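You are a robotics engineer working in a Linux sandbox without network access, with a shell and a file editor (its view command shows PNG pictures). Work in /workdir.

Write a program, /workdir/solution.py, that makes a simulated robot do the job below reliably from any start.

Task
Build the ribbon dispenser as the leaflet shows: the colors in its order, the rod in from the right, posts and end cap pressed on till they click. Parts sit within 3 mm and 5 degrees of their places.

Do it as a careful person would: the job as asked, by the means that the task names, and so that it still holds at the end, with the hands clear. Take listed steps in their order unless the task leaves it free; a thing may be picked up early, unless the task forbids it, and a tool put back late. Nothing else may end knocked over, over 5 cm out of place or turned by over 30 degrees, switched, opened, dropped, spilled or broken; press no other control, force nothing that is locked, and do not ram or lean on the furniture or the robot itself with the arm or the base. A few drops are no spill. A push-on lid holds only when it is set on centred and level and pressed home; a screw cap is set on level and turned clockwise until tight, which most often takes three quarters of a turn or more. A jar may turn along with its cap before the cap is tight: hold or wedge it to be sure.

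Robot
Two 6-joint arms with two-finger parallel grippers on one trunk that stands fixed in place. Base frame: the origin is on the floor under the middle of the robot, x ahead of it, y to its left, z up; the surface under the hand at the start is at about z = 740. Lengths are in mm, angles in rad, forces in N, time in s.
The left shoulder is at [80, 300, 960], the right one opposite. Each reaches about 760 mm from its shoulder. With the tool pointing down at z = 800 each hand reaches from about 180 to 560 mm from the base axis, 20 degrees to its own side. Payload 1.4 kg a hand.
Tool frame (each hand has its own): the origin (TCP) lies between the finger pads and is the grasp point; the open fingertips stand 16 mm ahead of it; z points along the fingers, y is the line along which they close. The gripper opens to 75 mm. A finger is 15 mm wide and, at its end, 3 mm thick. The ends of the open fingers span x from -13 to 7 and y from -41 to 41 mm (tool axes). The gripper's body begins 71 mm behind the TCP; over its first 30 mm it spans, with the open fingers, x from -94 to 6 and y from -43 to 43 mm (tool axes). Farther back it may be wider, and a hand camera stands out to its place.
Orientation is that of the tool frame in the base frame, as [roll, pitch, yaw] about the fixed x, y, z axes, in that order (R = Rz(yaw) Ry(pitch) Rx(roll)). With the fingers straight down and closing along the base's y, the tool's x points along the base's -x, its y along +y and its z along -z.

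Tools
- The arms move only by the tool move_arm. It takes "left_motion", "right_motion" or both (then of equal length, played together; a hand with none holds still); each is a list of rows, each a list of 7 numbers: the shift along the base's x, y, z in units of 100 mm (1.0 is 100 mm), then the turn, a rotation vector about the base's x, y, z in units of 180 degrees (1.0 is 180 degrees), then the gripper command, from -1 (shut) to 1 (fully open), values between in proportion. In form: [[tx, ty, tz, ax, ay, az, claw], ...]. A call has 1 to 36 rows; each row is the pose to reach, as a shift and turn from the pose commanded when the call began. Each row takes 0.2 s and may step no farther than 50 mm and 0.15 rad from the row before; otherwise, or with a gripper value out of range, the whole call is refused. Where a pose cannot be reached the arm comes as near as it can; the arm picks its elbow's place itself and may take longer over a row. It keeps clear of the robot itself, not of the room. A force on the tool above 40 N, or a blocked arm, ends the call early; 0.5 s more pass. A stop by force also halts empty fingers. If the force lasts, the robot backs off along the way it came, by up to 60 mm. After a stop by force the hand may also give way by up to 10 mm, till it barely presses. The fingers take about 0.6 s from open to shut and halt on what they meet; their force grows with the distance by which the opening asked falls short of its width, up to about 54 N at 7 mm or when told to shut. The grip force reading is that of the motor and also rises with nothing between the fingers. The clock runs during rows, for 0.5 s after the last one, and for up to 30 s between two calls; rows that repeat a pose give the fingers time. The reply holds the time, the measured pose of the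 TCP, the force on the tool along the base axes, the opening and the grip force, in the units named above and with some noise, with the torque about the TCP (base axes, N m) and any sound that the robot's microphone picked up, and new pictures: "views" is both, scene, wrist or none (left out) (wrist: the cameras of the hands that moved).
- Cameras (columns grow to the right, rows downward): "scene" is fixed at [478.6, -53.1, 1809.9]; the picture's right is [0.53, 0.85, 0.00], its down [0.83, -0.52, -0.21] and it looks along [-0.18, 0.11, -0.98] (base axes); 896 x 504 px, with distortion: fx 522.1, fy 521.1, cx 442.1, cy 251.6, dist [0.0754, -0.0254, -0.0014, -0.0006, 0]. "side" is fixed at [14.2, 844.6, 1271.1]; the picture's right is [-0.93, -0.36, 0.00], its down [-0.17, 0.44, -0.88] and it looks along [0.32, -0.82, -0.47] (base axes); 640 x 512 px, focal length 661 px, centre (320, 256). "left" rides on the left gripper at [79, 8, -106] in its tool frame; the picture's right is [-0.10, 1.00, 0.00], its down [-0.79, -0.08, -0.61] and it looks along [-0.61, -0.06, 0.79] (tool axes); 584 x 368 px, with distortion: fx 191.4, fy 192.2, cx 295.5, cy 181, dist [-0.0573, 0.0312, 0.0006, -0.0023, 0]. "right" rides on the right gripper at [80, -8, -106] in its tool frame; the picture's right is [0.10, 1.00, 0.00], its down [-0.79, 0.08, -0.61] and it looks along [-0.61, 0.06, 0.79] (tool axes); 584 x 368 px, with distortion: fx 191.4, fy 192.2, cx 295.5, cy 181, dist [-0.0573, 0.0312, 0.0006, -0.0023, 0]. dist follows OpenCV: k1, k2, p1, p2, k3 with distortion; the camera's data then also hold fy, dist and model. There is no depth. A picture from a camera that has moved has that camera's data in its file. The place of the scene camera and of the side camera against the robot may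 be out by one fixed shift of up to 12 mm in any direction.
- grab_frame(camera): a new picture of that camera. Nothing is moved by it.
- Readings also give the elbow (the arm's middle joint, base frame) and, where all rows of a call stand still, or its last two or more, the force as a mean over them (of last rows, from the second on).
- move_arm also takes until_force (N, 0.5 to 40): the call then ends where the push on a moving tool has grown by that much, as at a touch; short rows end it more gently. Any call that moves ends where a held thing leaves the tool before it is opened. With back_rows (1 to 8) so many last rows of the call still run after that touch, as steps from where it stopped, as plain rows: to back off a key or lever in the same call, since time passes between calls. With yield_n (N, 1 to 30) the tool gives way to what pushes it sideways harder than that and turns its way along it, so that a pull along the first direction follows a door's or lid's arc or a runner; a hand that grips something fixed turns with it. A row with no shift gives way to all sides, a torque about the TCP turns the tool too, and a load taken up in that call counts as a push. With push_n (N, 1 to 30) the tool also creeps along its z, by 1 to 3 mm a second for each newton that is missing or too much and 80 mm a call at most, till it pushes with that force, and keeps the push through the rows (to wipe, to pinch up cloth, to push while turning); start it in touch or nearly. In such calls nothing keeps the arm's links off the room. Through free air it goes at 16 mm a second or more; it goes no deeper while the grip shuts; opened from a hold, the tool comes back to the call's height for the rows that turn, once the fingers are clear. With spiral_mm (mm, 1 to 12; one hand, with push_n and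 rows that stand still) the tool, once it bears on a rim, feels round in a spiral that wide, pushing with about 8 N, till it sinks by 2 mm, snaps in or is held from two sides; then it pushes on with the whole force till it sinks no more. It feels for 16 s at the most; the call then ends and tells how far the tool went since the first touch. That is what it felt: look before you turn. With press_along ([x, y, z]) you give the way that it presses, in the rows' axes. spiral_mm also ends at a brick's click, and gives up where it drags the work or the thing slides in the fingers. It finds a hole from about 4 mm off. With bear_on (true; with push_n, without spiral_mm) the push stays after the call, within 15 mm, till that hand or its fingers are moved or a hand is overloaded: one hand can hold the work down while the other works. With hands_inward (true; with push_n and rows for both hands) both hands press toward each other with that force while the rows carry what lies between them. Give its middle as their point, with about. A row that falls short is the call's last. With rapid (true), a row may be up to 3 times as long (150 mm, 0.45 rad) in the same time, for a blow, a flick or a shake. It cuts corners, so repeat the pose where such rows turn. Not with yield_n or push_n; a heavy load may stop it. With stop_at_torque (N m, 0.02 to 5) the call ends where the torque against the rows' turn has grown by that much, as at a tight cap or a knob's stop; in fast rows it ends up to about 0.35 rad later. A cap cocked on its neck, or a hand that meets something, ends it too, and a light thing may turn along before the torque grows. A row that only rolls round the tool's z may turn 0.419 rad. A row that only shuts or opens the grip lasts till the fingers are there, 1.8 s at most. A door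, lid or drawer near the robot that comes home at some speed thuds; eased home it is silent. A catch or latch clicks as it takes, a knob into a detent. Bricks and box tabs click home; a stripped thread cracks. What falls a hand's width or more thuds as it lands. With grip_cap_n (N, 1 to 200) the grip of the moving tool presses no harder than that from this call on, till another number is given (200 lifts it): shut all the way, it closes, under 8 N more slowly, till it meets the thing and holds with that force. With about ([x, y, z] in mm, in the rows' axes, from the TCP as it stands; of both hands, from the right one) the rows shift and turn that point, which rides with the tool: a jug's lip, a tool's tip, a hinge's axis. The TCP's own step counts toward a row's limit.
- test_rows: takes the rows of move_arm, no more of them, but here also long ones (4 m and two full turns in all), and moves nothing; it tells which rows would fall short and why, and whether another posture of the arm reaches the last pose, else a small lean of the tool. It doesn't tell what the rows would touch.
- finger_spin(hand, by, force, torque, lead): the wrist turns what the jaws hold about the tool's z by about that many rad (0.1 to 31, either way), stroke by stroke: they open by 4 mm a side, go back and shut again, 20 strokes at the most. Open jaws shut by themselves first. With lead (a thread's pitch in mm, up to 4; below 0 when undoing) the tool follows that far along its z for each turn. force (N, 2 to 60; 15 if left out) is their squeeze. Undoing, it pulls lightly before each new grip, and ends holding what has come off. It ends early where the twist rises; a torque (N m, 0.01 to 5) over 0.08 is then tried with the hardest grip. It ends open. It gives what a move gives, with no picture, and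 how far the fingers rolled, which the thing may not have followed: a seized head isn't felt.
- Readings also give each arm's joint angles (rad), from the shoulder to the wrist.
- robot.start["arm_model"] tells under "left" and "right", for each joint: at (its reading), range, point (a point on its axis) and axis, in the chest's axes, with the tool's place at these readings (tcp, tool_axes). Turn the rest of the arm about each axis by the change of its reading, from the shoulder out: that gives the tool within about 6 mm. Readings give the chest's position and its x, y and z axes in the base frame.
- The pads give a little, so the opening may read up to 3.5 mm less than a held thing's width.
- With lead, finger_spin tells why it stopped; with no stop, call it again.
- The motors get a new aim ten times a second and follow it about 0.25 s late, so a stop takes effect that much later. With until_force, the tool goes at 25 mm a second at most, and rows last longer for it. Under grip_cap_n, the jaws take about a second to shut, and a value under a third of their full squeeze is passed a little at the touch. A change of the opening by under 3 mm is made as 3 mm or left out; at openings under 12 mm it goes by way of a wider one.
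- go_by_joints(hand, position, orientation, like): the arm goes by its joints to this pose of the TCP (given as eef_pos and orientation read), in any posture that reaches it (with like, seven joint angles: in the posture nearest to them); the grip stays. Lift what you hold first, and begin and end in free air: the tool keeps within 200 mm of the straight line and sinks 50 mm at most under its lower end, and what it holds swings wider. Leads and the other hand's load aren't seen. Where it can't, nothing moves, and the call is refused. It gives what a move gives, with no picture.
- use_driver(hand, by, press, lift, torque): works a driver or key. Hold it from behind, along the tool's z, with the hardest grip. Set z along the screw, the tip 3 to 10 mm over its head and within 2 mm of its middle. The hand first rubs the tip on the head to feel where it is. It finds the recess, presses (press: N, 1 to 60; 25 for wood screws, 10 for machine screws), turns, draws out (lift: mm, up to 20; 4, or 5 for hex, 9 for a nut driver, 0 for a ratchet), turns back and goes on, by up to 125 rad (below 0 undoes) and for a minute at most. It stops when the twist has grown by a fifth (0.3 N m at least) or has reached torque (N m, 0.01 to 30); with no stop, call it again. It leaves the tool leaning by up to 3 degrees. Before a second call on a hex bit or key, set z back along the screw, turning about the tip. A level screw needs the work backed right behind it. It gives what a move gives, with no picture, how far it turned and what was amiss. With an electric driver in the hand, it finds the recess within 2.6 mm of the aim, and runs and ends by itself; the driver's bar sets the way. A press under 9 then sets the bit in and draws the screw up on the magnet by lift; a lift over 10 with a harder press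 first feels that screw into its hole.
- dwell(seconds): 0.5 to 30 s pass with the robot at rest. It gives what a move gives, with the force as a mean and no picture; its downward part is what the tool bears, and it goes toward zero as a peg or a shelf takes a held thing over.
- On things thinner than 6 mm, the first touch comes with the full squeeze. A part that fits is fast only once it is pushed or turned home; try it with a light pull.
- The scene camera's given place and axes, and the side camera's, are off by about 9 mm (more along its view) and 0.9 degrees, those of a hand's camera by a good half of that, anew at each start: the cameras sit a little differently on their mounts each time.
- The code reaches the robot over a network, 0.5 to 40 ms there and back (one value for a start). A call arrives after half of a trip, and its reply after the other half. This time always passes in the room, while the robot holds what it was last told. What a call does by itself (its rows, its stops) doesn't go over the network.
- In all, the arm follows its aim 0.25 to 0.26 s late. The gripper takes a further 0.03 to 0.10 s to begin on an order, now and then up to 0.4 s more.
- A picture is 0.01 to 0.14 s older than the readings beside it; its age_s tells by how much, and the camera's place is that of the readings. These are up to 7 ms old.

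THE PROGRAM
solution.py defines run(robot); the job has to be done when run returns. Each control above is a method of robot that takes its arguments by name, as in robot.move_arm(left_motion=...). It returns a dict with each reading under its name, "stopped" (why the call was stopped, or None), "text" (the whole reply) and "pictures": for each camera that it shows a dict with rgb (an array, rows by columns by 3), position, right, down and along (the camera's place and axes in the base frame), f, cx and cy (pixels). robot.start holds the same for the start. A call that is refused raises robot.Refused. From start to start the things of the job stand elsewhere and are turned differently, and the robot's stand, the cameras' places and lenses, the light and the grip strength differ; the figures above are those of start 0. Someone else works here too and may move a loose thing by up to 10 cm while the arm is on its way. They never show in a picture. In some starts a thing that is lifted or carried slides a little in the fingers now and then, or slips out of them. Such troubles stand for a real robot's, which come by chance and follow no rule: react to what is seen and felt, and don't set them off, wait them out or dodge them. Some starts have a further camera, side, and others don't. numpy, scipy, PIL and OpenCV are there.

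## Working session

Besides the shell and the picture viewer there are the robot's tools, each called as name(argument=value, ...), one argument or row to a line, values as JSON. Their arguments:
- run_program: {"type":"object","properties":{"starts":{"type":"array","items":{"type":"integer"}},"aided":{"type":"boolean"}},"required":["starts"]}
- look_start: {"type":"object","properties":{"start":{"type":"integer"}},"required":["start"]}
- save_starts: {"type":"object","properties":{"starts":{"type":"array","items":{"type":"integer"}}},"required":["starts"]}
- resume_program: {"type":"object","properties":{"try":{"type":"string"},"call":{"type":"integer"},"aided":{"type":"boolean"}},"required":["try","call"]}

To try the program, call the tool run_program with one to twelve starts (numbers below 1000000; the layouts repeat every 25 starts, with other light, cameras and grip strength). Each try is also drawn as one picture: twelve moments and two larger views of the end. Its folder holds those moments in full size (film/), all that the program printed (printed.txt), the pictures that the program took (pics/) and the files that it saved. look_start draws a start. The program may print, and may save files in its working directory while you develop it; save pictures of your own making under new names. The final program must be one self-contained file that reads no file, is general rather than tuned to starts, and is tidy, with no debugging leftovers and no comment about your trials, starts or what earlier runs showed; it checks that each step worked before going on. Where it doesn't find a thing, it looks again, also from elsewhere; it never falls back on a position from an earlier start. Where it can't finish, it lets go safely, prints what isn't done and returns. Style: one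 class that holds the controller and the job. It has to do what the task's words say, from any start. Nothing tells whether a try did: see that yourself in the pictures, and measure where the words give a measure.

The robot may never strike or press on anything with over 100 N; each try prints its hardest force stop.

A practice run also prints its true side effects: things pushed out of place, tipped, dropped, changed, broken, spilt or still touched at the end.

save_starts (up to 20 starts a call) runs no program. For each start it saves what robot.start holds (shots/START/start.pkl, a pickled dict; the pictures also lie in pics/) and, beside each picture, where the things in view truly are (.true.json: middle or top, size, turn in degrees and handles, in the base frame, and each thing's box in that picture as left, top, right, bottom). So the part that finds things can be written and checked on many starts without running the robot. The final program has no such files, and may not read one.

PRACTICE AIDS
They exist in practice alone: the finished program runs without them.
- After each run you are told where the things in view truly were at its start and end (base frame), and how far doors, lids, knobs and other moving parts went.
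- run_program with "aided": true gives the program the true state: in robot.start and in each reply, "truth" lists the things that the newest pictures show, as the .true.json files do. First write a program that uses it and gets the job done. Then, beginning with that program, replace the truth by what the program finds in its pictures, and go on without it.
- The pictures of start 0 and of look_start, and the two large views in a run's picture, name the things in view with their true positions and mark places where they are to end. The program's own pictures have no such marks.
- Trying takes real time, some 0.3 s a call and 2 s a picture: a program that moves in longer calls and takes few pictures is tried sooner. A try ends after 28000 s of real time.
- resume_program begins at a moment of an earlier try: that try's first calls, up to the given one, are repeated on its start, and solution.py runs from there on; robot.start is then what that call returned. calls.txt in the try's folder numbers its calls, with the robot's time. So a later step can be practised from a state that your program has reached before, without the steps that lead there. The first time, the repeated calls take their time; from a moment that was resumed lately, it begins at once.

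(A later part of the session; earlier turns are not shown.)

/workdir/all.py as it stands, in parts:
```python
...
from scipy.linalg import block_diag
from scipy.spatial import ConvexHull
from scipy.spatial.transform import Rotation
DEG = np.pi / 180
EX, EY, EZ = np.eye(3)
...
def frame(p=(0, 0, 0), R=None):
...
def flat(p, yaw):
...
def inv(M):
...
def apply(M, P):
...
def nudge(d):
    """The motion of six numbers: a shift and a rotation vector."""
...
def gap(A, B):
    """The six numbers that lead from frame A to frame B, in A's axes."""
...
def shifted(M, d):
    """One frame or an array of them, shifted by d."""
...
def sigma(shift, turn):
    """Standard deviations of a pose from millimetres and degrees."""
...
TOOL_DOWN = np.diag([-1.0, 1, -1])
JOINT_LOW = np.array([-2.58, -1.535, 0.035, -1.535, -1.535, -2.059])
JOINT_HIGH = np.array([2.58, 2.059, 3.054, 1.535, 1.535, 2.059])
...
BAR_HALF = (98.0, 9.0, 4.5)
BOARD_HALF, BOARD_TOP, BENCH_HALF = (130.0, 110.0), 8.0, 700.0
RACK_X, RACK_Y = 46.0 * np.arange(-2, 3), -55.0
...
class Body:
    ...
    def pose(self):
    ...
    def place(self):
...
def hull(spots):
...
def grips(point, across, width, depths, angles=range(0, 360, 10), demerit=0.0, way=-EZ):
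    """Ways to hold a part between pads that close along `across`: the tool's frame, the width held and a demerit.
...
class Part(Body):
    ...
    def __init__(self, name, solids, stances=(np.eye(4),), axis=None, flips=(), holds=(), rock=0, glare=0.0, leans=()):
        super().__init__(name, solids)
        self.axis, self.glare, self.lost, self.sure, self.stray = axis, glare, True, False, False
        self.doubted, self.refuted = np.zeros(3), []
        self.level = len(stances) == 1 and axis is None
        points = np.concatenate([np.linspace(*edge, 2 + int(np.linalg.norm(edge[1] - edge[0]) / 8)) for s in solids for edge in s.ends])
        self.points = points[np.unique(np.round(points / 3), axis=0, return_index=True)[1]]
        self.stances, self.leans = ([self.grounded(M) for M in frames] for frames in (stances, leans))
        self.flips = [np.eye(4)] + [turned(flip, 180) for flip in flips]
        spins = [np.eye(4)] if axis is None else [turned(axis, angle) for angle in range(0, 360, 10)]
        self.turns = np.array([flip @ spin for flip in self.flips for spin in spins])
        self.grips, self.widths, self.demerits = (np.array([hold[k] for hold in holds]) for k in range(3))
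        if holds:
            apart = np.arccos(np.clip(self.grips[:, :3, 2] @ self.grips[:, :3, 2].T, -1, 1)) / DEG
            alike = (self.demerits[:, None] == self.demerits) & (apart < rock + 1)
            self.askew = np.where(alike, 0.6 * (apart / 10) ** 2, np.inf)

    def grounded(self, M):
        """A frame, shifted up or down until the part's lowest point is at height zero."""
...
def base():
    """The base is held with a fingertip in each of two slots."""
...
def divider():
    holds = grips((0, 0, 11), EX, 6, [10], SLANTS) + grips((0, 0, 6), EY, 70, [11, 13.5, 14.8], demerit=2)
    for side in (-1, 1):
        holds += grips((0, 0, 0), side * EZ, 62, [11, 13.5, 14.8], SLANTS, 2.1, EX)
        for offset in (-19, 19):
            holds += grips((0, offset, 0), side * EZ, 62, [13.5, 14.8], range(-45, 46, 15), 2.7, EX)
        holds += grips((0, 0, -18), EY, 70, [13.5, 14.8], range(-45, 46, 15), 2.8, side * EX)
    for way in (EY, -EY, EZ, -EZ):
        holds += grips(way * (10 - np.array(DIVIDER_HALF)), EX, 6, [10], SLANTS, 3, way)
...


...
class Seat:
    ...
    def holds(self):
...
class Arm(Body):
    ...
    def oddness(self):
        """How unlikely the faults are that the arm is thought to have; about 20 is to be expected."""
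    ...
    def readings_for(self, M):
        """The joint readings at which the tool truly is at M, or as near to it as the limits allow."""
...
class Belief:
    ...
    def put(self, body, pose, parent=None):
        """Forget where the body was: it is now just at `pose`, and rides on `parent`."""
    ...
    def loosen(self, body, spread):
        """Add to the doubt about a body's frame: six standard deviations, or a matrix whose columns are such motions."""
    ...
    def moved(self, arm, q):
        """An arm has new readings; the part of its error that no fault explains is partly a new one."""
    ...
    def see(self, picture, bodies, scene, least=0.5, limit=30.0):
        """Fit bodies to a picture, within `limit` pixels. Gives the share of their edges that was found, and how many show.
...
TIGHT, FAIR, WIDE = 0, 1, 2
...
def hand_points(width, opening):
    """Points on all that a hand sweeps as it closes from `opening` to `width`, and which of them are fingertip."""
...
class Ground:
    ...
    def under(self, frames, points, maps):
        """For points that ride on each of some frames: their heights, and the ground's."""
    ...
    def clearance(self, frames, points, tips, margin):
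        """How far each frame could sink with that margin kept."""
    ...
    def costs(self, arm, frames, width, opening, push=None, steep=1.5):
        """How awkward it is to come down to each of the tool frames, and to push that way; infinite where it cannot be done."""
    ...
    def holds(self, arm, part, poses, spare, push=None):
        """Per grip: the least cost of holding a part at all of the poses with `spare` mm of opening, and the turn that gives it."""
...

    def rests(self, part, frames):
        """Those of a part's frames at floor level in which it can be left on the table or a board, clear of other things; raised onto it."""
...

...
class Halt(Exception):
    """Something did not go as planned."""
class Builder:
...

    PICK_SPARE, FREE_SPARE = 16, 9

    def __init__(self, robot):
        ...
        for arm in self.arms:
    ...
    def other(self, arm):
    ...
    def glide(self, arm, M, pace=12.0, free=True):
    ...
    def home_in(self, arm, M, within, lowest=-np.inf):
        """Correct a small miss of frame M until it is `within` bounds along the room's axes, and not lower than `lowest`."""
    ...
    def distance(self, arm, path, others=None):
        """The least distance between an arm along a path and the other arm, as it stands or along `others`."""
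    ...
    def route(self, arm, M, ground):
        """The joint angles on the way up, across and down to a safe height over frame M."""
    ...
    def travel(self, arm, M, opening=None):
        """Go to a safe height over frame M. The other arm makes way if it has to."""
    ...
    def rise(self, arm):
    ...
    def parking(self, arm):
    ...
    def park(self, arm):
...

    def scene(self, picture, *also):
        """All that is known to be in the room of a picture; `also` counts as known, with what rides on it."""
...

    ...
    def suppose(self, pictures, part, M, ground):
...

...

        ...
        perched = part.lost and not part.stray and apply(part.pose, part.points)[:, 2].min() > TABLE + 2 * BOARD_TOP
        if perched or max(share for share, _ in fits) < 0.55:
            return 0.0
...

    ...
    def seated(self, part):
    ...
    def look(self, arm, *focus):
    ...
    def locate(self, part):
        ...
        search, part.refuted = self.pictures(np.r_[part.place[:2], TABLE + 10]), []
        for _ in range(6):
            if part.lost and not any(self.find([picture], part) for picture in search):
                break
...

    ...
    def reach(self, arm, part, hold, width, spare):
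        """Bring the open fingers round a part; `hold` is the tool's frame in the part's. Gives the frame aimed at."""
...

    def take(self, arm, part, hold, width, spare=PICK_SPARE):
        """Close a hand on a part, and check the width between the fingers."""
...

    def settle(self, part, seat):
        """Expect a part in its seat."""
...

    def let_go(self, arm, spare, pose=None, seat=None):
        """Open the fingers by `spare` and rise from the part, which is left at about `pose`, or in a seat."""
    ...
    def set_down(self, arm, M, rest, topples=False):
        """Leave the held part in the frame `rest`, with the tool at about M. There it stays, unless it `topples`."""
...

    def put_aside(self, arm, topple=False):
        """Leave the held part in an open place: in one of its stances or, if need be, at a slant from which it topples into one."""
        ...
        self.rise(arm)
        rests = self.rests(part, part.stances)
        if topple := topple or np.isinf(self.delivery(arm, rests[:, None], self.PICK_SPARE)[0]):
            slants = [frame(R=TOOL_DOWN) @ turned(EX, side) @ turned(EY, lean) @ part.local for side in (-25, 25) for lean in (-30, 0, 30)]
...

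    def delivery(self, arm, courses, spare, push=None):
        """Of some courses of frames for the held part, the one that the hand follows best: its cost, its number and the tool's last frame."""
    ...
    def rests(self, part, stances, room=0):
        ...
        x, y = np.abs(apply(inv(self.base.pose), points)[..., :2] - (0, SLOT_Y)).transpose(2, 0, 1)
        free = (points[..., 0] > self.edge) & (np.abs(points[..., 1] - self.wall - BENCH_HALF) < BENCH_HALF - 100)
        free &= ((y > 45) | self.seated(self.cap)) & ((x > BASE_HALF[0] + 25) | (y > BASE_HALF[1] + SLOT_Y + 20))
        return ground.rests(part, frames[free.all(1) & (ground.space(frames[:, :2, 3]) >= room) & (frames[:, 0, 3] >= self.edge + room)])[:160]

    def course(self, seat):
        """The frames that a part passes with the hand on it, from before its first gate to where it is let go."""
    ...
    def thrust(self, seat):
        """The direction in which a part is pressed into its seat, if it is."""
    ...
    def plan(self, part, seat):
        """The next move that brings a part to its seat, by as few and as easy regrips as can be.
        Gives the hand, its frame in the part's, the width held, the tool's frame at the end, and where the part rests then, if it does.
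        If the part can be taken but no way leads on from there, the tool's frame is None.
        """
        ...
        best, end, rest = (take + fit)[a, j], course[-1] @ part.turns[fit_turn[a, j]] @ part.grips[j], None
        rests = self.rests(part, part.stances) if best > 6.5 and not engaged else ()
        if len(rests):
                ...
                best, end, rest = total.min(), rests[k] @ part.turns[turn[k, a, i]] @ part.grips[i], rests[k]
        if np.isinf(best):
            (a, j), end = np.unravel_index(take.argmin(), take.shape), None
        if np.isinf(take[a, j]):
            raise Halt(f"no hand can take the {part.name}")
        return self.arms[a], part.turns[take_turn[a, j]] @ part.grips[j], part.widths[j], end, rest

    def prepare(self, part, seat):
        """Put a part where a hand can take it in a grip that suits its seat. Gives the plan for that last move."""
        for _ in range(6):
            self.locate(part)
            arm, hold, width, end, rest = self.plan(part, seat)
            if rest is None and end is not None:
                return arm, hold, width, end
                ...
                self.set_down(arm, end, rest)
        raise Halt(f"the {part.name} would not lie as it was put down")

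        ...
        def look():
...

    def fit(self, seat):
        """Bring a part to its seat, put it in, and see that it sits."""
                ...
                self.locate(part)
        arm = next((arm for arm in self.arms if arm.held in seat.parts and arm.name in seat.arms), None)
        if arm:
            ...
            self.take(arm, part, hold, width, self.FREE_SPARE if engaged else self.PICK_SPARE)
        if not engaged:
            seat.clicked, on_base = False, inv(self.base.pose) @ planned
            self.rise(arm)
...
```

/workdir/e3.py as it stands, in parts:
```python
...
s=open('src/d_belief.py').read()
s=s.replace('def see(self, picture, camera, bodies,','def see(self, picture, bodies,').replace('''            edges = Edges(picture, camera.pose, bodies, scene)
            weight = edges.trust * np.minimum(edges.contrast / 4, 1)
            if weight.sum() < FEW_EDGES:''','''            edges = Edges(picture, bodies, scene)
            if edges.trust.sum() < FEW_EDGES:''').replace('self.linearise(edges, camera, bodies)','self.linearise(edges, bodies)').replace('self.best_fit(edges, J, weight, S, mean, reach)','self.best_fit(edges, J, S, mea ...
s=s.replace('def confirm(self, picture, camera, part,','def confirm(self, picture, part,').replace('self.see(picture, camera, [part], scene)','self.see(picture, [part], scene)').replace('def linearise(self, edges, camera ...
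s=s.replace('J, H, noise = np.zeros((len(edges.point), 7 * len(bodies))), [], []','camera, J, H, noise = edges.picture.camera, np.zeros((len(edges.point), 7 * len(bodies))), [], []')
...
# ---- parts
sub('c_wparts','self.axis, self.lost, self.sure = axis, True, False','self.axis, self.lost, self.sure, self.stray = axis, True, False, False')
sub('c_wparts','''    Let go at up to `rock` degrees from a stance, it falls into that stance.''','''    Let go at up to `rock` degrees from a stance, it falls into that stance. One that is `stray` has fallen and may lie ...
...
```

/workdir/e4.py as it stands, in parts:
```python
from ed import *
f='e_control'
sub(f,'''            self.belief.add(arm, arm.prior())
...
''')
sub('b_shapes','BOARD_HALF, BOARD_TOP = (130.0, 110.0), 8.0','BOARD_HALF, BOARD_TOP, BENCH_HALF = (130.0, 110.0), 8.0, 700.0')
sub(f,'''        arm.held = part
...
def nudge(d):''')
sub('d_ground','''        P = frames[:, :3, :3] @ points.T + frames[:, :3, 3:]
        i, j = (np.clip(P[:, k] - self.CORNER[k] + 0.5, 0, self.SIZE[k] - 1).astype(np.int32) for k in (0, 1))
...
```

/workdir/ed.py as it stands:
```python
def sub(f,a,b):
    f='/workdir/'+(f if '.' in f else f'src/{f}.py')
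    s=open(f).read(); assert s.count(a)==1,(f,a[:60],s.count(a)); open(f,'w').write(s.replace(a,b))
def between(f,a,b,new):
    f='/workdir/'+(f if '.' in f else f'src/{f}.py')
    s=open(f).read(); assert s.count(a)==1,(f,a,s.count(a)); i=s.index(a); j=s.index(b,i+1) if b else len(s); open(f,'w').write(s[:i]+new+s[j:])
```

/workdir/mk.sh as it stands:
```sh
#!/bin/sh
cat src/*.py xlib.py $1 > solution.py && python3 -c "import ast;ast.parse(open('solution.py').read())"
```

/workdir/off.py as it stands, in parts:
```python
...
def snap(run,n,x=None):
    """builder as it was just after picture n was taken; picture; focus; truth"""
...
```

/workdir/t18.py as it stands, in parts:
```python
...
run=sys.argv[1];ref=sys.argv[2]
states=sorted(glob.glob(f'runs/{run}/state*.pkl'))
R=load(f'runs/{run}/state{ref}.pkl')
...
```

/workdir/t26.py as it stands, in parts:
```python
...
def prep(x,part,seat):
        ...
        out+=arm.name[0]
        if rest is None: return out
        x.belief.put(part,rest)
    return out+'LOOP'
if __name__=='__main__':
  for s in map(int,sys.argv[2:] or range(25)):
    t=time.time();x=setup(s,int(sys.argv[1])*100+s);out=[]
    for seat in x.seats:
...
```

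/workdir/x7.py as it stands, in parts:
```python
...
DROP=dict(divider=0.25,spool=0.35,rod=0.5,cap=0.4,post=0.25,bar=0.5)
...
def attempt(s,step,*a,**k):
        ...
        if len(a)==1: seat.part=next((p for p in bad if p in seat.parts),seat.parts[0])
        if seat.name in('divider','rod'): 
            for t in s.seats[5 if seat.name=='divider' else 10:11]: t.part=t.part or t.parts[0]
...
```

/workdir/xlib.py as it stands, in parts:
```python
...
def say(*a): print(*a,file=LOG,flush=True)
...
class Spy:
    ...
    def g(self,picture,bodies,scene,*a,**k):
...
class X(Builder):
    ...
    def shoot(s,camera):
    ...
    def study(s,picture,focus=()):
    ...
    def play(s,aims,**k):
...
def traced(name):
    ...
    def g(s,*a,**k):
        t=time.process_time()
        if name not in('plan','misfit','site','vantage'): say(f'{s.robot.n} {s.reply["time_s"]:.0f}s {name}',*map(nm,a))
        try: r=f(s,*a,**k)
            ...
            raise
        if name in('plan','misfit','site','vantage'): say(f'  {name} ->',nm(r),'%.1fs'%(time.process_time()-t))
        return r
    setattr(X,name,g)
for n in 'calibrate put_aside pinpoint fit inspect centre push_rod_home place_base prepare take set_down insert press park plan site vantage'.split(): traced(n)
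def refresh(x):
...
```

```bash
cd /workdir && python3 - <<'E'
from ed import *
sub('d_ground','''    def rests(self, part, frames):''','''    def bears(self, part):
        """Whether a part could rest where it is believed to be: over the bench, and with its middle among the points that are borne."""
        own, ground = self.under(part.pose[None], part.points, 2)
        borne = apply(part.pose, part.points)[own[0] - ground[0] < 5, :2]
        x, y, _ = part.place
        return x > NEAR_EDGE and 0 < y - self.wall < 2 * BENCH_HALF and len(borne) > 0 and cv2.pointPolygonTest(hull(borne), (x, y), True) > -6

    def rests(self, part, frames):''')
sub('e_control','''        if perched or max(share for share, _ in fits) < 0.55:''','''        if perched or part.stray and not ground.bears(part) or max(share for share, _ in fits) < 0.55:''')
sub('b_shapes','BOARD_HALF, BOARD_TOP, BENCH_HALF = (130.0, 110.0), 8.0, 700.0','BOARD_HALF, BOARD_TOP, BENCH_HALF, NEAR_EDGE = (130.0, 110.0), 8.0, 700.0, 170.0')
E
python3 - <<'E'
from off import *
for f in sorted(glob.glob('runs/02[67]_start*')):
    x,*_=snap(f[5:],20);print(f[9:],round(x.edge),round(x.wall),end='; ')
E
(python3 t44.py 030_start23 030_start18 > tmp/o1.txt 2>&1 &  python3 t44.py 030_start3 030_start24 > tmp/o2.txt 2>&1; wait); cat tmp/o1.txt tmp/o2.txt
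```

```text
start0 203 -667; start10 290 -620; start12 267 -620; start3 202 -668; start4 308 -543; start7 247 -634; start16 252 -723; start18 289 -683; start21 206 -731; start22 308 -731; start23 174 -635; start24 326 -673; 030_start23 18:-! 26:- 30:e1,t58/58,m358x5,f241 34:-! 50:e1,t57/58,m310x4,f0 74:e1,t57/58,m326x8,f88 78:e2,t57/58,m249x4,f208 99:e1,t1/1,m752x11,f321 117:e1,t90/90,m73x10,f0 124:e2,t91/90,m108x15,f0 129:e2,t90/90,m124x9,f0 136:e2,t90/90,m108x11,f0 142:e2,t90/90,m93x12,f0 149:e1,t90/90,m97x11,f0 156:e1,t91/90,m88x12,f5 163:e1,t91/90,m94x19,f0 172:e1,t3/0,m141x6,f65 2.7s
030_start18 16:e0,t113/113,m913x33,f573 21:e1,t90/90,m72x8,f0 39:e1,t7/7,m692x19,f431 54:e0,t85/90,m116x14,f73 66:e1,t92/90,m131x12,f77 77:e1,t1/180,m1034x9,f144 1.5s
030_start3 17:- 21:e1,t90/90,m77x5,f27 26:e2,t90/90,m115x9,f0 35:- 40:e2,t90/90,m89x12,f0 47:e2,t90/90,m101x9,f0 53:e3,t90/90,m85x10,f0 61:e3,t90/90,m105x14,f0 70:e3,t90/90,m60x8,f0 78:e3,t90/90,m95x14,f12 87:e2,t90/90,m95x6,f0 98:e2,t90/90,m100x13,f9 9.7s
030_start24 23:e1,t90/90,m67x12,f0 28:e1,t90/90,m68x8,f0 33:e0,t90/90,m904x12,f581 37:e1,t90/90,m67x9,f0 51:e1,t92/90,m129x10,f93 56:e1,t89/89,m145x12,f90 68:e1,t92/90,m147x12,f90 2.5s
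```

```bash
cd /workdir && python3 - <<'E'
from ed import *
sub('b_shapes','BOARD_HALF, BOARD_TOP, BENCH_HALF, NEAR_EDGE = (130.0, 110.0), 8.0, 700.0, 170.0','BOARD_HALF, BOARD_TOP, BENCH_HALF = (130.0, 110.0), 8.0, 700.0')
between('d_ground','    def bears(','    def rests(','''    def bears(self, part):
        """Whether a part could rest where it is believed to be, with its middle among the points that are borne."""
        own, ground = self.under(part.pose[None], part.points, 2)
        borne = apply(part.pose, part.points)[own[0] - ground[0] < 5, :2]
        return len(borne) > 0 and cv2.pointPolygonTest(hull(borne), tuple(part.place[:2]), True) > -6

''')
sub('e_control','''        if perched or part.stray and not ground.bears(part) or max(share for share, _ in fits) < 0.55:''','''        afloat = part.stray and not (self.on_bench(part.place, -60) and ground.bears(part))
        if perched or afloat or max(share for share, _ in fits) < 0.55:''')
sub('e_control','''    def scene(self, picture, *also):''','''    def on_bench(self, points, margin=0):
        """Which points are over the bench, with a margin to the boards' near corner."""
        return (points[..., 0] > self.edge + margin) & (np.abs(points[..., 1] - self.wall - BENCH_HALF) < BENCH_HALF - 100 - margin)

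    def scene(self, picture, *also):''')
sub('e_control','''        free = (points[..., 0] > self.edge) & (np.abs(points[..., 1] - self.wall - BENCH_HALF) < BENCH_HALF - 100)
        free &= ((y > 45)''','''        free = self.on_bench(points) & ((y > 45)''')
sub('a_geo','from scipy.spatial import ConvexHull','from scipy.spatial import ConvexHull, cKDTree')
sub('c_wparts','''        self.stances, self.leans = ([self.grounded(M) for M in frames] for frames in (stances, leans))''','''        self.stances, self.leans = ([self.grounded(M) for M in frames] for frames in (stances, leans))
        self.steady = [M for M in self.stances if (size := np.ptp(apply(M, points), axis=0))[2] < 3 * size.min()]''')
sub('c_wparts','''    for side in (-1, 1):
        holds += grips((0, 0, 0), side * EZ, 62,''','''    for side in (-1, 1):
        holds += grips((0, 18 * side, 11), EX, 6, [10], range(-30, 31, 15), 1.5)
        holds += grips((0, 0, 0), side * EZ, 62,''')
between('e_control','    def take(self','    def settle(','''    def clasp(self, arm, part, M, hold, width):
        """Close a hand that was sent to frame M on a part. Gives whether the fingers have the part's width between them."""
        self.grip(arm, 0)
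        if held := width - 4.5 < arm.width < width + 2.5:
            off = gap(arm.pose, M) * (1, 0, 1, 0, 1, 0)
            self.belief.put(part, arm.pose @ nudge(off) @ inv(hold), arm)
            self.belief.loosen(part, part.play((1, 0.3, 1), (0.5, 1.5, 0.5), arm.pose))
            arm.held, arm.grasp, arm.mishaps = part, arm.width, 0
            self.shunned.pop()
        return held

    def take(self, arm, part, hold, width, spare=PICK_SPARE):
        """Take a part from where it rests."""
        M, opening = self.reach(arm, part, hold, width, spare), arm.opening
        if not self.clasp(arm, part, M, hold, width):
            self.let_go(arm, opening - arm.width)
            part.sure, part.stray = False, not part.level and part.parent is not self.base
            raise Halt(f"the fingers did not close on the {part.name}")

    def meeting(self, giver, part, hold, width, seat):
        """Where a hand that has a part in the grip `hold` can pass it to the other hand, in a grip that suits its seat.

        Gives the cost, the part's frame there, the other hand's frame in the part's, and the width that it holds.
        """
        taker, ground, best = self.other(giver), self.ground(part), (np.inf, None, None, None)
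        fit = ground.holds(taker, part, self.course(seat), self.FREE_SPARE, self.thrust(seat))[0] + part.demerits
        fingers, options = hand_points(width, min(width + self.PICK_SPARE, 75)), []
        taken = cKDTree(apply(hold, fingers[0]))
        for j in np.flatnonzero(np.isfinite(fit) & (taker.name in seat.arms)):
            points = hand_points(part.widths[j], min(part.widths[j] + self.PASS_SPARE, 75))[0]
            for grip in part.turns[::1 if part.axis is None else 3] @ part.grips[j]:
                if (apart := taken.query(apply(grip, points), distance_upper_bound=20)[0].min()) > 9:
                    options.append((fit[j] + max(20 - apart, 0) / 5, grip, part.widths[j]))
        for first, grip, grasp in sorted(options, key=lambda option: option[0])[:16]:
            near = np.tile(np.eye(4), (600, 1, 1))
            near[:, :3, :3] = Rotation.from_euler("ZYX", self.random.normal((0, 0, 0), (75, 25, 18), (600, 3)) * DEG).as_matrix() @ TOOL_DOWN
            near[:, :3, 3] = self.random.uniform((250, -130, 860), (450, 130, 980), (600, 3))
            given = near @ inv(grip) @ hold
            room = np.minimum(giver.room(given), giver.room(given @ STAND_OFF))
            cost = first + sum(ground.costs(taker, frames, 75, 75, steep=0.5) for frames in (near, near @ STAND_OFF)) / 2
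            cost += np.where((room > 0.1) & (ground.clearance(given, *fingers, WIDE) > 10), 0.2 / room + given[:, 2, 2] + 1, np.inf)
            for k in np.argsort(cost)[:6]:
                if cost[k] < best[0]:
                    q, way_in = giver.readings_for(given[k]), self.route(taker, near[k] @ STAND_OFF, ground)
                    if self.distance(taker, way_in, [q]) > 12:
                        best = (cost[k], near[k] @ inv(grip), grip, grasp)
        return best

    def hand_over(self, giver, seat):
        """Pass the held part to the other hand, in a grip that suits its seat. Gives whether there was a way to."""
        part, taker = giver.held, self.other(giver)
        self.park(taker)
        self.look(giver, part)
        _, M, hold, width = self.meeting(giver, part, inv(part.local), round(giver.width), seat)
        if M is None:
            return False
        self.shunned.append(M @ hold)
        self.travel(giver, M @ inv(part.local))
        self.belief.loosen(giver, sigma(2, 1))
        self.look(giver, part)
        self.travel(taker, part.pose @ hold @ STAND_OFF, width + self.PASS_SPARE)
        for back in (25, 0):
            picture = self.shoot(taker.camera)
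            self.belief.see(picture, giver.fingers, self.scene(picture))
            self.study(picture, [part])
            M = part.pose @ hold
            self.glide(taker, M @ frame((0, 0, -back)), 6, back > 0)
        opening = taker.opening
        if self.home_in(taker, M, 2.5) and self.clasp(taker, part, M, hold, width):
            self.belief.loosen(part, part.play((2, 0, 2), (0, 2, 0), taker.pose))
            giver.held, part.stray, opening = None, True, giver.width + self.PICK_SPARE
        empty = taker if giver.held else giver
        self.grip(empty, opening)
        self.glide(empty, empty.pose @ STAND_OFF, 5, False)
        self.look(empty, part)
        self.park(empty)
        if giver.held:
            raise Halt(f"the other hand did not get hold of the {part.name}")
        return True

''')
sub('e_control','PICK_SPARE, FREE_SPARE = 16, 9','PASS_SPARE, PICK_SPARE, FREE_SPARE = 22, 16, 9')
sub('b_arm','''JOINT_LOW = ''','''STAND_OFF = frame((0, 0, -70))
JOINT_LOW = ''')
sub('e_control','''        rests = self.rests(part, part.stances)
        if topple := topple or np.isinf''','''        rests = self.rests(part, part.steady)
        if topple := np.isinf''')
sub('e_control','def put_aside(self, arm, topple=False):','def put_aside(self, arm):')
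sub('e_control','''rests = self.rests(part, part.stances) if best > 6.5 and not engaged else ()''','''rests = self.rests(part, part.steady) if best > 6.5 and not engaged else ()''')
sub('e_control','''        if np.isinf(best):
            (a, j), end = np.unravel_index(take.argmin(), take.shape), None
''','''        if np.isinf(best):
            (a, j), end = np.unravel_index(take.argmin(), take.shape), None
        if np.isinf(best) or part.stray and rest is not None:
            for b, i in zip(*np.unravel_index(np.argsort(take, None)[:12], take.shape)):
                if take[b, i] + 5 < best:
                    hold = part.turns[take_turn[b, i]] @ part.grips[i]
                    if (cost := take[b, i] + self.meeting(self.arms[b], part, hold, part.widths[i], seat)[0]) < best:
                        a, j, best, end, rest = b, i, cost, None, None
''')
sub('e_control','''        If the part can be taken but no way leads on from there, the tool's frame is None.''','''        The tool's frame is None if the part is to be passed to the other hand.''')
between('e_control','''            if rest is None and end is not None:''','''        raise Halt(f"the {part.name} would not lie''','''            if rest is None:
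                return arm, hold, width, end
            self.take(arm, part, hold, width)
            self.rise(arm)
            self.set_down(arm, end, rest)
''')
between('f_job','''        arm = next((arm for arm in self.arms if arm.held in seat.parts''','''        if not engaged:
            seat.clicked''','''        arm, planned, engaged = next((arm for arm in self.arms if arm.held in seat.parts), None), None, False
        if arm is None:
            spare = [part for part in seat.parts if not self.seated(part)]
            part = min(spare, key=lambda part: (part.lost, np.linalg.norm(part.place - apply(self.base.pose, seat.local[:3, 3]))))
            arm, hold, width, planned = self.prepare(part, seat)
            engaged = self.engaged(part, seat)
            self.take(arm, part, hold, width, self.FREE_SPARE if engaged else self.PICK_SPARE)
        part = arm.held
        if planned is None:
            arm, planned = self.regrip(arm, seat)
''')
sub('f_job','''    def fit(self, seat):''','''    def regrip(self, arm, seat):
        """The hand that is to put a held part into its seat, and its frame there; the part changes hands if it has to."""
        part = arm.held
        self.rise(arm)
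        for hand in (arm, self.other(arm)):
            if hand is arm or self.hand_over(arm, seat):
                cost, _, planned = self.delivery(hand, [self.course(seat)], self.FREE_SPARE, self.thrust(seat))
                if cost < 6 + 6 * (hand is not arm) and hand.name in seat.arms:
                    return hand, planned
        self.put_aside(part.parent)
        raise Halt(f"the {part.name} was held awkwardly")

    def fit(self, seat):''')
sub('xlib.py',"'calibrate put_aside","'hand_over calibrate put_aside")
sub('xlib.py',"('plan','misfit','site','vantage'): say(f'  {name} ->'","('plan','misfit','site','vantage','meeting'): say(f'  {name} ->'")
sub('xlib.py',"if name not in('plan','misfit','site','vantage'):","if name not in('plan','misfit','site','vantage','meeting'):")
sub('xlib.py',"park plan site vantage'","park plan site vantage meeting'")
E
cat > t45.py <<'E'
"""plans for a flat divider at random places"""
from off import *
import collections
rng=np.random.default_rng(int(sys.argv[2]))
for run in sys.argv[3:]:
    fs=sorted(glob.glob(f'runs/{run}/state*.pkl'))
    xs=[x for x in map(load,fs[:14]) if x.seats and sum(bool(s.part) for s in x.seats) in(1,2,3) and not any(p.stray for p in x.parts) and not any(a.held for a in x.arms)]
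    out=[]
    for k in range(int(sys.argv[1])):
        x=xs[rng.integers(len(xs))];seat=next(s for s in x.seats if not s.part);d=next(d for d in x.dividers if not x.seated(d))
        home=d.pose;g=x.ground(d);goal=apply(x.base.pose,seat.local[:3,3])
        for a in x.arms: x.belief.moved(a,a.readings_for(x.parking(a)))
        while 1:
            t=rng.uniform(0,1);p=home[:3,3]*(1-t)+goal*t+rng.normal(0,70,3)
            M=flat((*p[:2],0),rng.uniform(0,7))@d.stances[1]
            own,gr=g.under(M[None],d.points,0)
            if np.ptp(gr)<1 and x.on_bench(p,-10): break
        par=d.parent;x.belief.put(d,shifted(M,EZ*gr.max()));d.stray=d.sure=True;t=time.process_time();log=[]
        mt=x.meeting
        def spy(*a):
            r=mt(*a);log.append(r[0]);return r
        x.meeting=spy
        try:
            r=x.plan(d,seat);o='rest' if r[4] is not None else 'direct' if r[3] is not None else f'pass{r[2]}{r[0].name[0]}:{min(log):.1f}/{np.isfinite(log).sum()}of{len(log)}'
        except Halt as e: o='NONE'+str((d.place-x.base.place)[:2].round())+str(d.place[:2].round())
        del x.meeting;out.append(o);x.belief.put(d,home,par);d.stray=False
    print(run[4:],' '.join(out),'%.1fs'%(time.process_time()-t),flush=True)
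E
(python3 t45.py 12 1 026_start0 026_start4 027_start18 027_start24 > tmp/o1.txt 2>&1 &  python3 t45.py 12 2 026_start3 026_start10 027_start16 027_start23 > tmp/o2.txt 2>&1; wait); cat tmp/o1.txt tmp/o2.txt
```

```text
start0 pass62r:4.1/2of2 pass70l:2.7/1of1 pass62l:6.6/2of2 pass70l:2.9/1of1 pass70l:2.8/1of1 pass70l:2.9/1of1 pass70l:2.5/1of1 pass62r:4.0/1of1 pass70l:3.4/1of1 pass70l:3.2/1of1 pass62r:5.0/1of1 pass70l:2.9/1of1 0.8s
start4 pass62l:5.3/3of3 pass70l:5.9/9of9 pass70l:3.5/2of3 pass70l:3.8/1of1 pass70l:5.0/2of2 pass70l:7.1/5of7 pass70l:4.3/2of3 pass70l:4.3/5of5 pass70l:5.0/3of3 pass62l:6.0/11of12 pass70l:3.5/1of1 pass70l:2.7/6of6 3.8s
start18 pass62l:13.0/1of2 pass70l:3.3/1of1 pass70l:3.7/1of1 pass70l:3.0/1of1 pass70l:2.6/1of1 pass70l:4.1/1of1 NONE[195. -31.][598. -20.] pass70l:3.3/1of1 pass70l:2.8/1of1 NONE[201.  29.][604.  40.] pass70l:3.3/1of1 pass70l:2.7/2of2 1.7s
start24 pass62l:4.1/1of1 pass70r:2.5/1of1 pass70l:3.7/1of1 pass62l:4.0/1of1 pass70l:3.8/1of1 pass62l:4.2/1of1 pass70l:3.1/1of1 pass70l:2.9/1of1 pass62r:7.0/1of1 pass70l:3.2/1of1 pass70l:3.0/1of1 pass70l:3.5/1of1 1.1s
start3 pass70l:2.3/1of1 pass62r:4.6/2of2 pass62l:7.7/1of1 pass70l:2.6/1of1 NONE[ 43. 155.][439. 160.] pass70r:3.4/1of1 pass62l:5.3/1of1 pass70l:3.4/1of1 pass70l:2.5/1of1 pass70l:2.8/1of1 pass70l:3.1/1of1 pass70l:3.5/3of3 2.4s
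start10 pass70l:3.5/1of1 pass70l:3.4/6of7 pass70l:2.2/1of1 pass62l:4.7/4of5 pass70l:3.8/1of1 pass70r:2.8/1of1 pass70l:3.3/1of1 pass62l:5.3/2of2 pass70l:2.9/1of1 pass62l:5.1/2of2 pass70l:3.3/1of2 pass62l:5.0/3of3 2.2s
start16 pass62r:5.4/1of1 pass62l:4.7/1of1 pass70l:2.6/1of1 pass62l:4.4/1of1 pass62r:4.5/1of1 pass70l:3.1/1of1 pass62l:4.6/3of3 pass62l:4.8/1of1 pass70l:3.2/1of1 pass70r:3.8/1of1 pass70l:inf/0of3 pass62l:4.9/1of1 0.7s
start23 pass62l:5.1/1of1 pass70l:5.4/1of1 pass70l:2.9/1of1 pass70l:2.6/1of1 pass70l:2.7/1of1 pass70l:3.0/1of1 pass70l:3.2/1of1 pass62l:5.0/1of1 pass70l:2.5/1of1 pass70l:2.8/1of1 pass70l:3.6/2of2 pass70l:2.5/3of3 3.6s
```

```bash
cd /workdir && cat x7.py > x10.py && cat >> x10.py <<'E'

DROP.update(divider=0.8)
_lay=X.lay_out
def lay_out(s):
    _lay(s);s.seats=s.seats[:3]
X.lay_out=lay_out
E
./mk.sh x10.py
```

```text
(no output)
```

run_program(
  starts=[3,24],
  aided=true,
)

```text
start 3: the program ran to its end; ended at 479 s after 218 calls; force stops 0; side effects: none; picture: runs/031_start3/film.png
truly, at the start (base frame, mm): dispenser base middle [348.0, -13.0, 758.0], turned -165.0 degrees; white divider middle [258.0, 431.0, 779.0], turned -89.0 degrees; white divider middle [259.0, 385.0, 779.0], turned -89.0 degrees; white divider middle [260.0, 339.0, 779.0], turned -89.0 degrees; white divider middle [261.0, 293.0, 779.0], turned -89.0 degrees; white divider middle [263.0, 247.0, 779.0], turned -89.0 degrees; pink ribbon spool middle [377.0, 310.0, 776.0], turned 1.0 degrees; green ribbon spool middle [379.0, 246.0, 776.0], turned 1.0 degrees; yellow ribbon spool middle [374.0, 438.0, 776.0], turned 1.0 degrees; purple ribbon spool middle [375.0, 374.0, 776.0], turned 1.0 degrees; spool rod middle [433.0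, -279.0, 764.0], turned -179.0 degrees; dark guide bar middle [367.0, -279.0, 760.0], turned -89.0 degrees; rod end cap middle [293.0, -355.0, 759.0], turned 1.0 degrees; brass guide post middle [267.0, -227.0, 756.0], turned -12.0 degrees; brass guide post middle [289.0, -250.0, 756.0], turned 37.0 degrees; spool board middle [315.0, 340.0, 750.0], turned -89.0 degrees
truly, at the end (base frame, mm): dispenser base middle [405.0, 4.0, 758.0], turned -90.0 degrees; white divider middle [258.0, 431.0, 779.0], turned -89.0 degrees; white divider middle [259.0, 385.0, 779.0], turned -89.0 degrees; white divider middle [426.0, 4.0, 785.0], turned -90.0 degrees; white divider middle [425.0, 46.0, 785.0], turned -90.0 degrees; white divider middle [424.0, 88.0, 785.0], turned -90.0 degrees; pink ribbon spool middle [377.0, 310.0, 776.0], turned 1.0 degrees; green ribbon spool middle [379.0, 246.0, 776.0], turned 1.0 degrees; yellow ribbon spool middle [374.0, 438.0, 776.0], turned 1.0 degrees; purple ribbon spool middle [375.0, 374.0, 776.0], turned 1.0 degrees; spool rod middle [433.0, -279.0, 764.0], turned -179.0 degrees; dark guide bar middle [367.0, -279.0, 760.0], turned -89.0 degrees; rod end cap middle [293.0, -355.0, 759.0], turned 1.0 degrees; brass guide post middle [267.0, -227.0, 756.0], turned -12.0 degrees; brass guide post middle [289.0, -250.0, 756.0], turned 37.0 degrees; rod board middle [362.0, -279.0, 752.0], turned -89.0 degrees
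The dispenser is built.

start 24: the program ran to its end; ended at 261 s after 131 calls; force stops 0; side effects: none; picture: runs/031_start24/film.png
truly, at the start (base frame, mm): dispenser base middle [482.0, 9.0, 758.0], turned -83.0 degrees; white divider middle [385.0, 421.0, 779.0], turned -84.0 degrees; white divider middle [390.0, 375.0, 779.0], turned -84.0 degrees; white divider middle [394.0, 329.0, 779.0], turned -84.0 degrees; white divider middle [399.0, 283.0, 779.0], turned -84.0 degrees; white divider middle [404.0, 238.0, 779.0], turned -84.0 degrees; pink ribbon spool middle [513.0, 309.0, 776.0], turned 6.0 degrees; green ribbon spool middle [519.0, 245.0, 776.0], turned 6.0 degrees; yellow ribbon spool middle [500.0, 436.0, 776.0], turned 6.0 degrees; purple ribbon spool middle [506.0, 373.0, 776.0], turned 6.0 degrees; spool rod middle [574.0, -282.0, 764.0], turned -180.0 degrees; dark guide bar middle [509.0, -281.0, 760.0], turned -90.0 degrees; rod end cap middle [433.0, -357.0, 759.0], turned 0.0 degrees; brass guide post middle [395.0, -197.0, 756.0], turned 140.0 degrees; brass guide post middle [415.0, -300.0, 756.0], turned 2.0 degrees; spool board middle [449.0, 335.0, 750.0], turned -84.0 degrees
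truly, at the end (base frame, mm): dispenser base middle [398.0, 11.0, 758.0], turned -90.0 degrees; white divider middle [385.0, 420.0, 779.0], turned -84.0 degrees; white divider middle [390.0, 375.0, 779.0], turned -84.0 degrees; white divider middle [418.0, 11.0, 785.0], turned 90.0 degrees; white divider middle [418.0, 53.0, 785.0], turned -90.0 degrees; white divider middle [418.0, 96.0, 785.0], turned -90.0 degrees; pink ribbon spool middle [513.0, 309.0, 776.0], turned 6.0 degrees; green ribbon spool middle [519.0, 245.0, 776.0], turned 6.0 degrees; yellow ribbon spool middle [500.0, 436.0, 776.0], turned 6.0 degrees; purple ribbon spool middle [506.0, 373.0, 776.0], turned 6.0 degrees; spool rod middle [574.0, -282.0, 764.0], turned -180.0 degrees; dark guide bar middle [509.0, -281.0, 760.0], turned -90.0 degrees; rod end cap middle [433.0, -357.0, 759.0], turned 0.0 degrees; brass guide post middle [395.0, -197.0, 756.0], turned 140.0 degrees; brass guide post middle [415.0, -300.0, 756.0], turned 2.0 degrees; spool board middle [449.0, 334.0, 750.0], turned -84.0 degrees
The dispenser is built.
```

```bash
cd /workdir && cat > lh.sh <<'E'
#!/bin/sh
# lh.sh run from-pattern lines : terse log of a recovery
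awk -v p="$2" 'p==""||$0~p{f=1} f' runs/$1/log.txt | grep -v "^    v[0-9]* [lrs] \[.*[0-9] *$\|vantage\|park\|^       \[\| prepare \| fit \|pinpoint\|find1 .* False\|^      off\|misfit\|meeting ->" | sed 's/yaw //g; s/lean //g; s/side //g; s/ z \[.*\] x \[[^]]*\]//; s/; the commanded pose.*//; s/ divider//g; s/\.[0-9] / /g; s/  */ /g' | cut -c1-${W:-120} | head -${3:-60}
E
chmod +x lh.sh; ./lh.sh 031_start3 "INJECT\|thud" 5;  ./lh.sh 031_start3 "INJECT" 70; ./lh.sh 031_start24 "INJECT" 50
```

```text
INJECTED at [409. 125. 873.] row 12 width 0.0
HALT injected drop
 v9 find1 True [386 133 759.8] 2.2s [113, 86, 0] []
 v12 find3 True [386 132 756.9] 8.2s [399, 396, 395] [12, 90]
 plan -> (left <-9 0 11|180 -59 0> 70 None None) 3.0s
INJECTED at [409. 125. 873.] row 12 width 0.0
HALT injected drop
 v9 find1 True [386 133 759.8] 2.2s [113, 86, 0] []
 v12 find3 True [386 132 756.9] 8.2s [399, 396, 395] [12, 90]
 plan -> (left <-9 0 11|180 -59 0> 70 None None) 3.0s
54 116s take left <-9 0 11|180 -59 0> 70 16
 shut 69 51.1
59 137s hand_over left
 shut 5 51.9
74 164s insert right <415 89 803|0 40 0>
89 188s calibrate
 v27 find1 spool board True [314 341 740. ] 3.4s [2005, 0] [1850]
 plan -> (left <0 -1 20|90 10 0> 6 <423 45 805|0 9 0> None) 0.1s
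98 220s take left <0 -1 20|90 10 0> 6 16
 shut 5 50.7
INJECTED at [426. 52. 847.] row 18 width 0.0
HALT injected drop
 v30 find1 True [351 33 769.1] 3.4s [365, 363, 327] []
 v33 find3 True [351 33 769. ] 11.5s [840, 834, 832] [12, 90]
 plan -> (left <-14 19 0|0 -180 -90> 62 None None) 3.1s
119 278s take left <-14 19 0|0 -180 -90> 62 16
 shut 60 51.2
124 300s hand_over left
 shut 5 51.0
139 332s insert right <402 46 802|0 28 0>
169 367s calibrate
 v54 find1 spool board True [312 341. 740. ] 3.7s [2218, 0] [2139]
 plan -> (left <0 -1 20|90 10 0> 6 <422 4 805|0 10 0> None) 0.1s
178 397s take left <0 -1 20|90 10 0> 6 16
 shut 5 50.7
INJECTED at [349. 279. 901.] row 5 width 0.0
HALT injected drop
 v57 find1 True [302 316 779.2] 2.3s [88, 0] []
 v60 find3 True [303 316 778.6] 8.2s [849, 845, 842] [12, 90]
 plan -> (left <0 1 20|-90 10 0> 6 <424 3 805|0 10 0> None) 0.0s
196 430s take left <0 1 20|-90 10 0> 6 16
 shut 5 51.0
203 453s insert left <424 3 805|0 10 0>
END 3 67 pictures, cpu 102 odd [17, 10]
INJECTED at [444. 132. 891.] row 7 width 0.0
HALT injected drop
 v17 find1 True [436 170 743.1] 2.6s [45, 27, 25] []
 v20 find3 True [436 170 742.6] 13.7s [146, 141, 140] [12, 90]
 plan -> (left <-14 0 8|180 -80 0> 70 None None) 3.2s
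82 145s take left <-14 0 8|180 -80 0> 70 16
 shut 68 59.1
94 188s hand_over left
 shut 5 58.8
110 224s insert right <416 11 806|0 19 0>
END 3 34 pictures, cpu 48 odd [11, 9]awk: warning: escape sequence `\|' treated as plain `|'
```

```bash
cd /workdir && rm -f tmp/a.png; awk '/hand_over/{f=1} f' runs/031_start3/log.txt | cut -c1-140 | head -42; python3 - <<'E'
from off import *
for n in range(12,28):
    x,*_=snap('031_start3',n);print(n,[round(a.oddness()) for a in x.arms],end=' ')
for n in range(34,52):
    x,*_=snap('031_start3',n);print(n,[round(a.oddness()) for a in x.arms],end=' ')
ims=[cv2.resize(cv2.imread(f'runs/031_start3/v{n:03d}.jpg'),(778,490),interpolation=cv2.INTER_AREA) for n in (16,17,18,19)]
cv2.imwrite('tmp/a.png',np.vstack([np.hstack(ims[:2]),np.hstack(ims[2:])]))
E
```

```text
59 137s hand_over left divider
59 137s park right
    v14 l [divi] spoo9 base9 gree7 divi8 divi8 divi9 
  meeting -> (6.3 <297 73 859|yaw -97 lean 164 side -22> <0 -6 18|yaw 90 lean 40 side 0> 6) 0.8s
    v15 l [divi] base9 rod 9 divi9 
    v16 r [divi] base9 spoo10 rod 9 purp7 yell7 rod8 divi8 bar8 divi9 divi9 
    v17 r [divi] base9 spoo9 rod 9 purp7 yell7 divi8 rod8 bar8 divi9 divi9 
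    shut 5.5 51.9
    v18 l [divi] base9 spoo8 rod 10 divi7 divi7 
71 157s park left
    v19 r [base,divi] base10 spoo9 rod 9 gree7 divi9 
74 164s insert right divider <415 89 803|yaw 0 lean 40 side 0>
      off 39.1 [ 1.3 -1.3  0. ] F [-0.3 -0.2 -0.6]
  vantage -> (5.4 <450 259 877|yaw -86 lean 37 side 4>) 0.4s
    v20 r [base,divi] base9 spoo9 rod 9 gree6 divi9 
    v21 l [base,divi] base7 base8 spoo8 rod 5 gree7 pink8 rod7 divi5 divi5 
    v22 r [base,divi] base9 spoo9 rod 9 divi9 gree7 
    v23 l [base,divi] base8 base8 spoo8 rod 6 gree7 pink7 rod7 divi5 divi5 divi5 divi5 
      off 18.3 [1.3 0.5 0. ] F [-0.5 -0.9  0.3]
      off 16.4 [-1.8  2.6  0. ] F [0.6 0.8 0.5]
      off 7.2 [-0.5  0.7  0. ] F [-0.3 -0.6  0.3]
84 178s park left
      off 0.8 [-0.4  0.2  0. ] F [-0.3 -0.6  0.9]
    v24 r [base,divi] base9 spoo9 rod 9 gree7 divi9 
    misfit divider [-0.1 -0.  -0. ] [ 0.   0.3 -0.1] doubt [0.2 0.3 0.3 0.5 0.3 0.3]
89 188s calibrate
  vantage -> (4.7 <351 -311 922|yaw 13 lean 1 side 2>) 0.2s
    v25 find1 rod board False [ 361.1 -279.8  740. ] z [0.0, 0.0, 1.0] x [0.04, -1.0, 0.0] 2.5s [2653, 0] [2811]
    v25 r [rod ] rod 9 rod8 bar9 end 10 
  vantage -> (5.3 <372 0 917|yaw -55 lean 1 side 12>) 0.2s
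    v26 find1 base False [403.6   4.2 740. ] z [0.0, 0.0, 1.0] x [0.01, -1.0, 0.0] 1.2s [1746, 1270, 0] [1925]
    v26 r [base] rod 9 base9 divi9 
  vantage -> (4.4 <321 370 915|yaw -20 lean 0 side -1>) 0.1s
    v27 find1 spool board True [314.2 341.4 740. ] z [-0.0, -0.0, 1.0] x [0.03, -1.0, -0.0] 3.4s [2005, 0] [1850]
    v27 l [spoo] base7 rod 9 spoo8 yell8 purp8 pink8 gree6 divi9 divi10 rod8 divi9 divi9 bar8 divi8 
  vantage -> (5.4 <403 48 899|yaw -117 lean 6 side 2>) 0.1s
95 206s park right
    v28 l [base] base9 rod 9 spoo9 divi9 bar9 
98 220s fit divider
98 220s prepare divider divider
  plan -> (left <0 -1 20|yaw 90 lean 10 side 0> 6 <423 45 805|yaw 0 lean 9 side 0> None) 0.1s
98 220s take left divider <0 -1 20|yaw 90 lean 10 side 0> 6 16
12 [13, 13] 13 [13, 13] 14 [14, 13] 15 [13, 13] 16 [67, 13] 17 [92, 13] 18 [17, 14] 19 [16, 14] 20 [16, 15] 21 [16, 15] 22 [20, 15] 23 [20, 16] 24 [16, 14] 25 [0, 0] 26 [0, 3] 27 [0, 9] 34 [13, 7] 35 [14, 7] 36 [14, 7] 37 [149, 8] 38 [153, 9] 39 [16, 9] 40 [14, 8] 41 [14, 11] 42 [14, 12] 43 [15, 11] 44 [15, 11] 45 [16, 10] 46 [16, 11] 47 [17, 10] 48 [17, 11] 49 [17, 10] 50 [17, 11] 51 [15, 10] 
```

View /workdir/tmp/a.png

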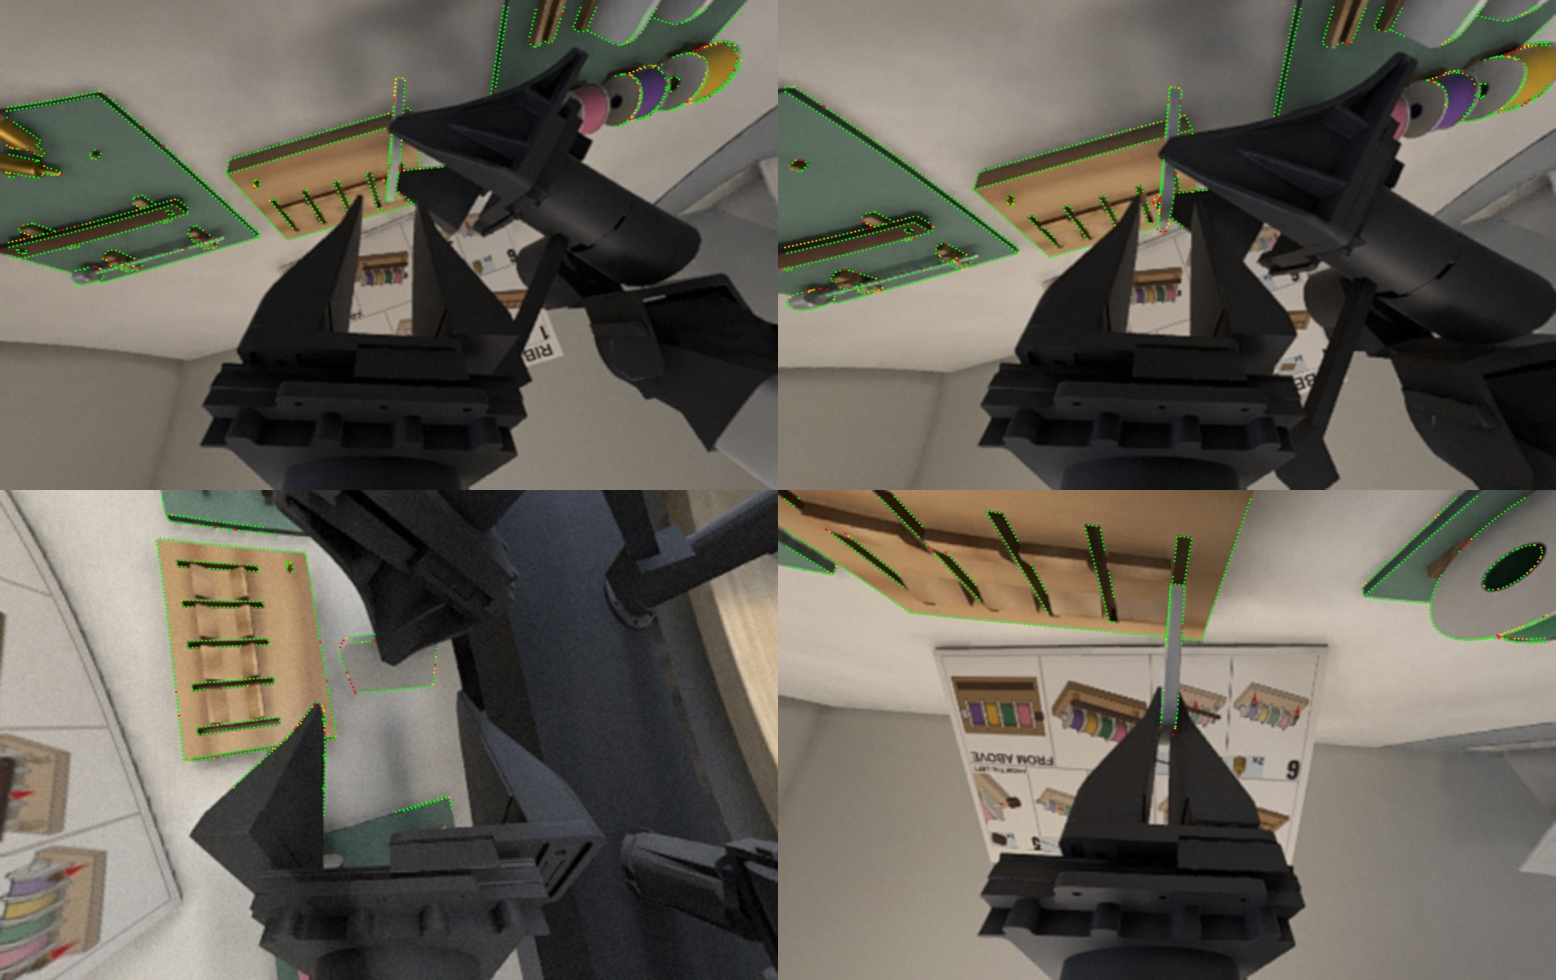

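```bash
cd /workdir && python3 - <<'E'
from ed import *
sub('e_control','''        self.park(empty)
        if giver.held:''','''        self.park(empty)
        self.confused = False
        if giver.held:''')
sub('e_control','''        for _ in range(6):
            if part.lost and not any''','''        for _ in range(10):
            if part.lost and not any''')
sub('x10.py','s.seats[:3]','s.seats[:5]')
sub('x10.py','divider=0.8','divider=0.9')
sub('x7.py','''        if seat.name in('divider','rod'): ''','''        if seat.name in('divider','rod') and len(s.seats)>5: ''')
E
./mk.sh x10.py
```

```text
(no output)
```

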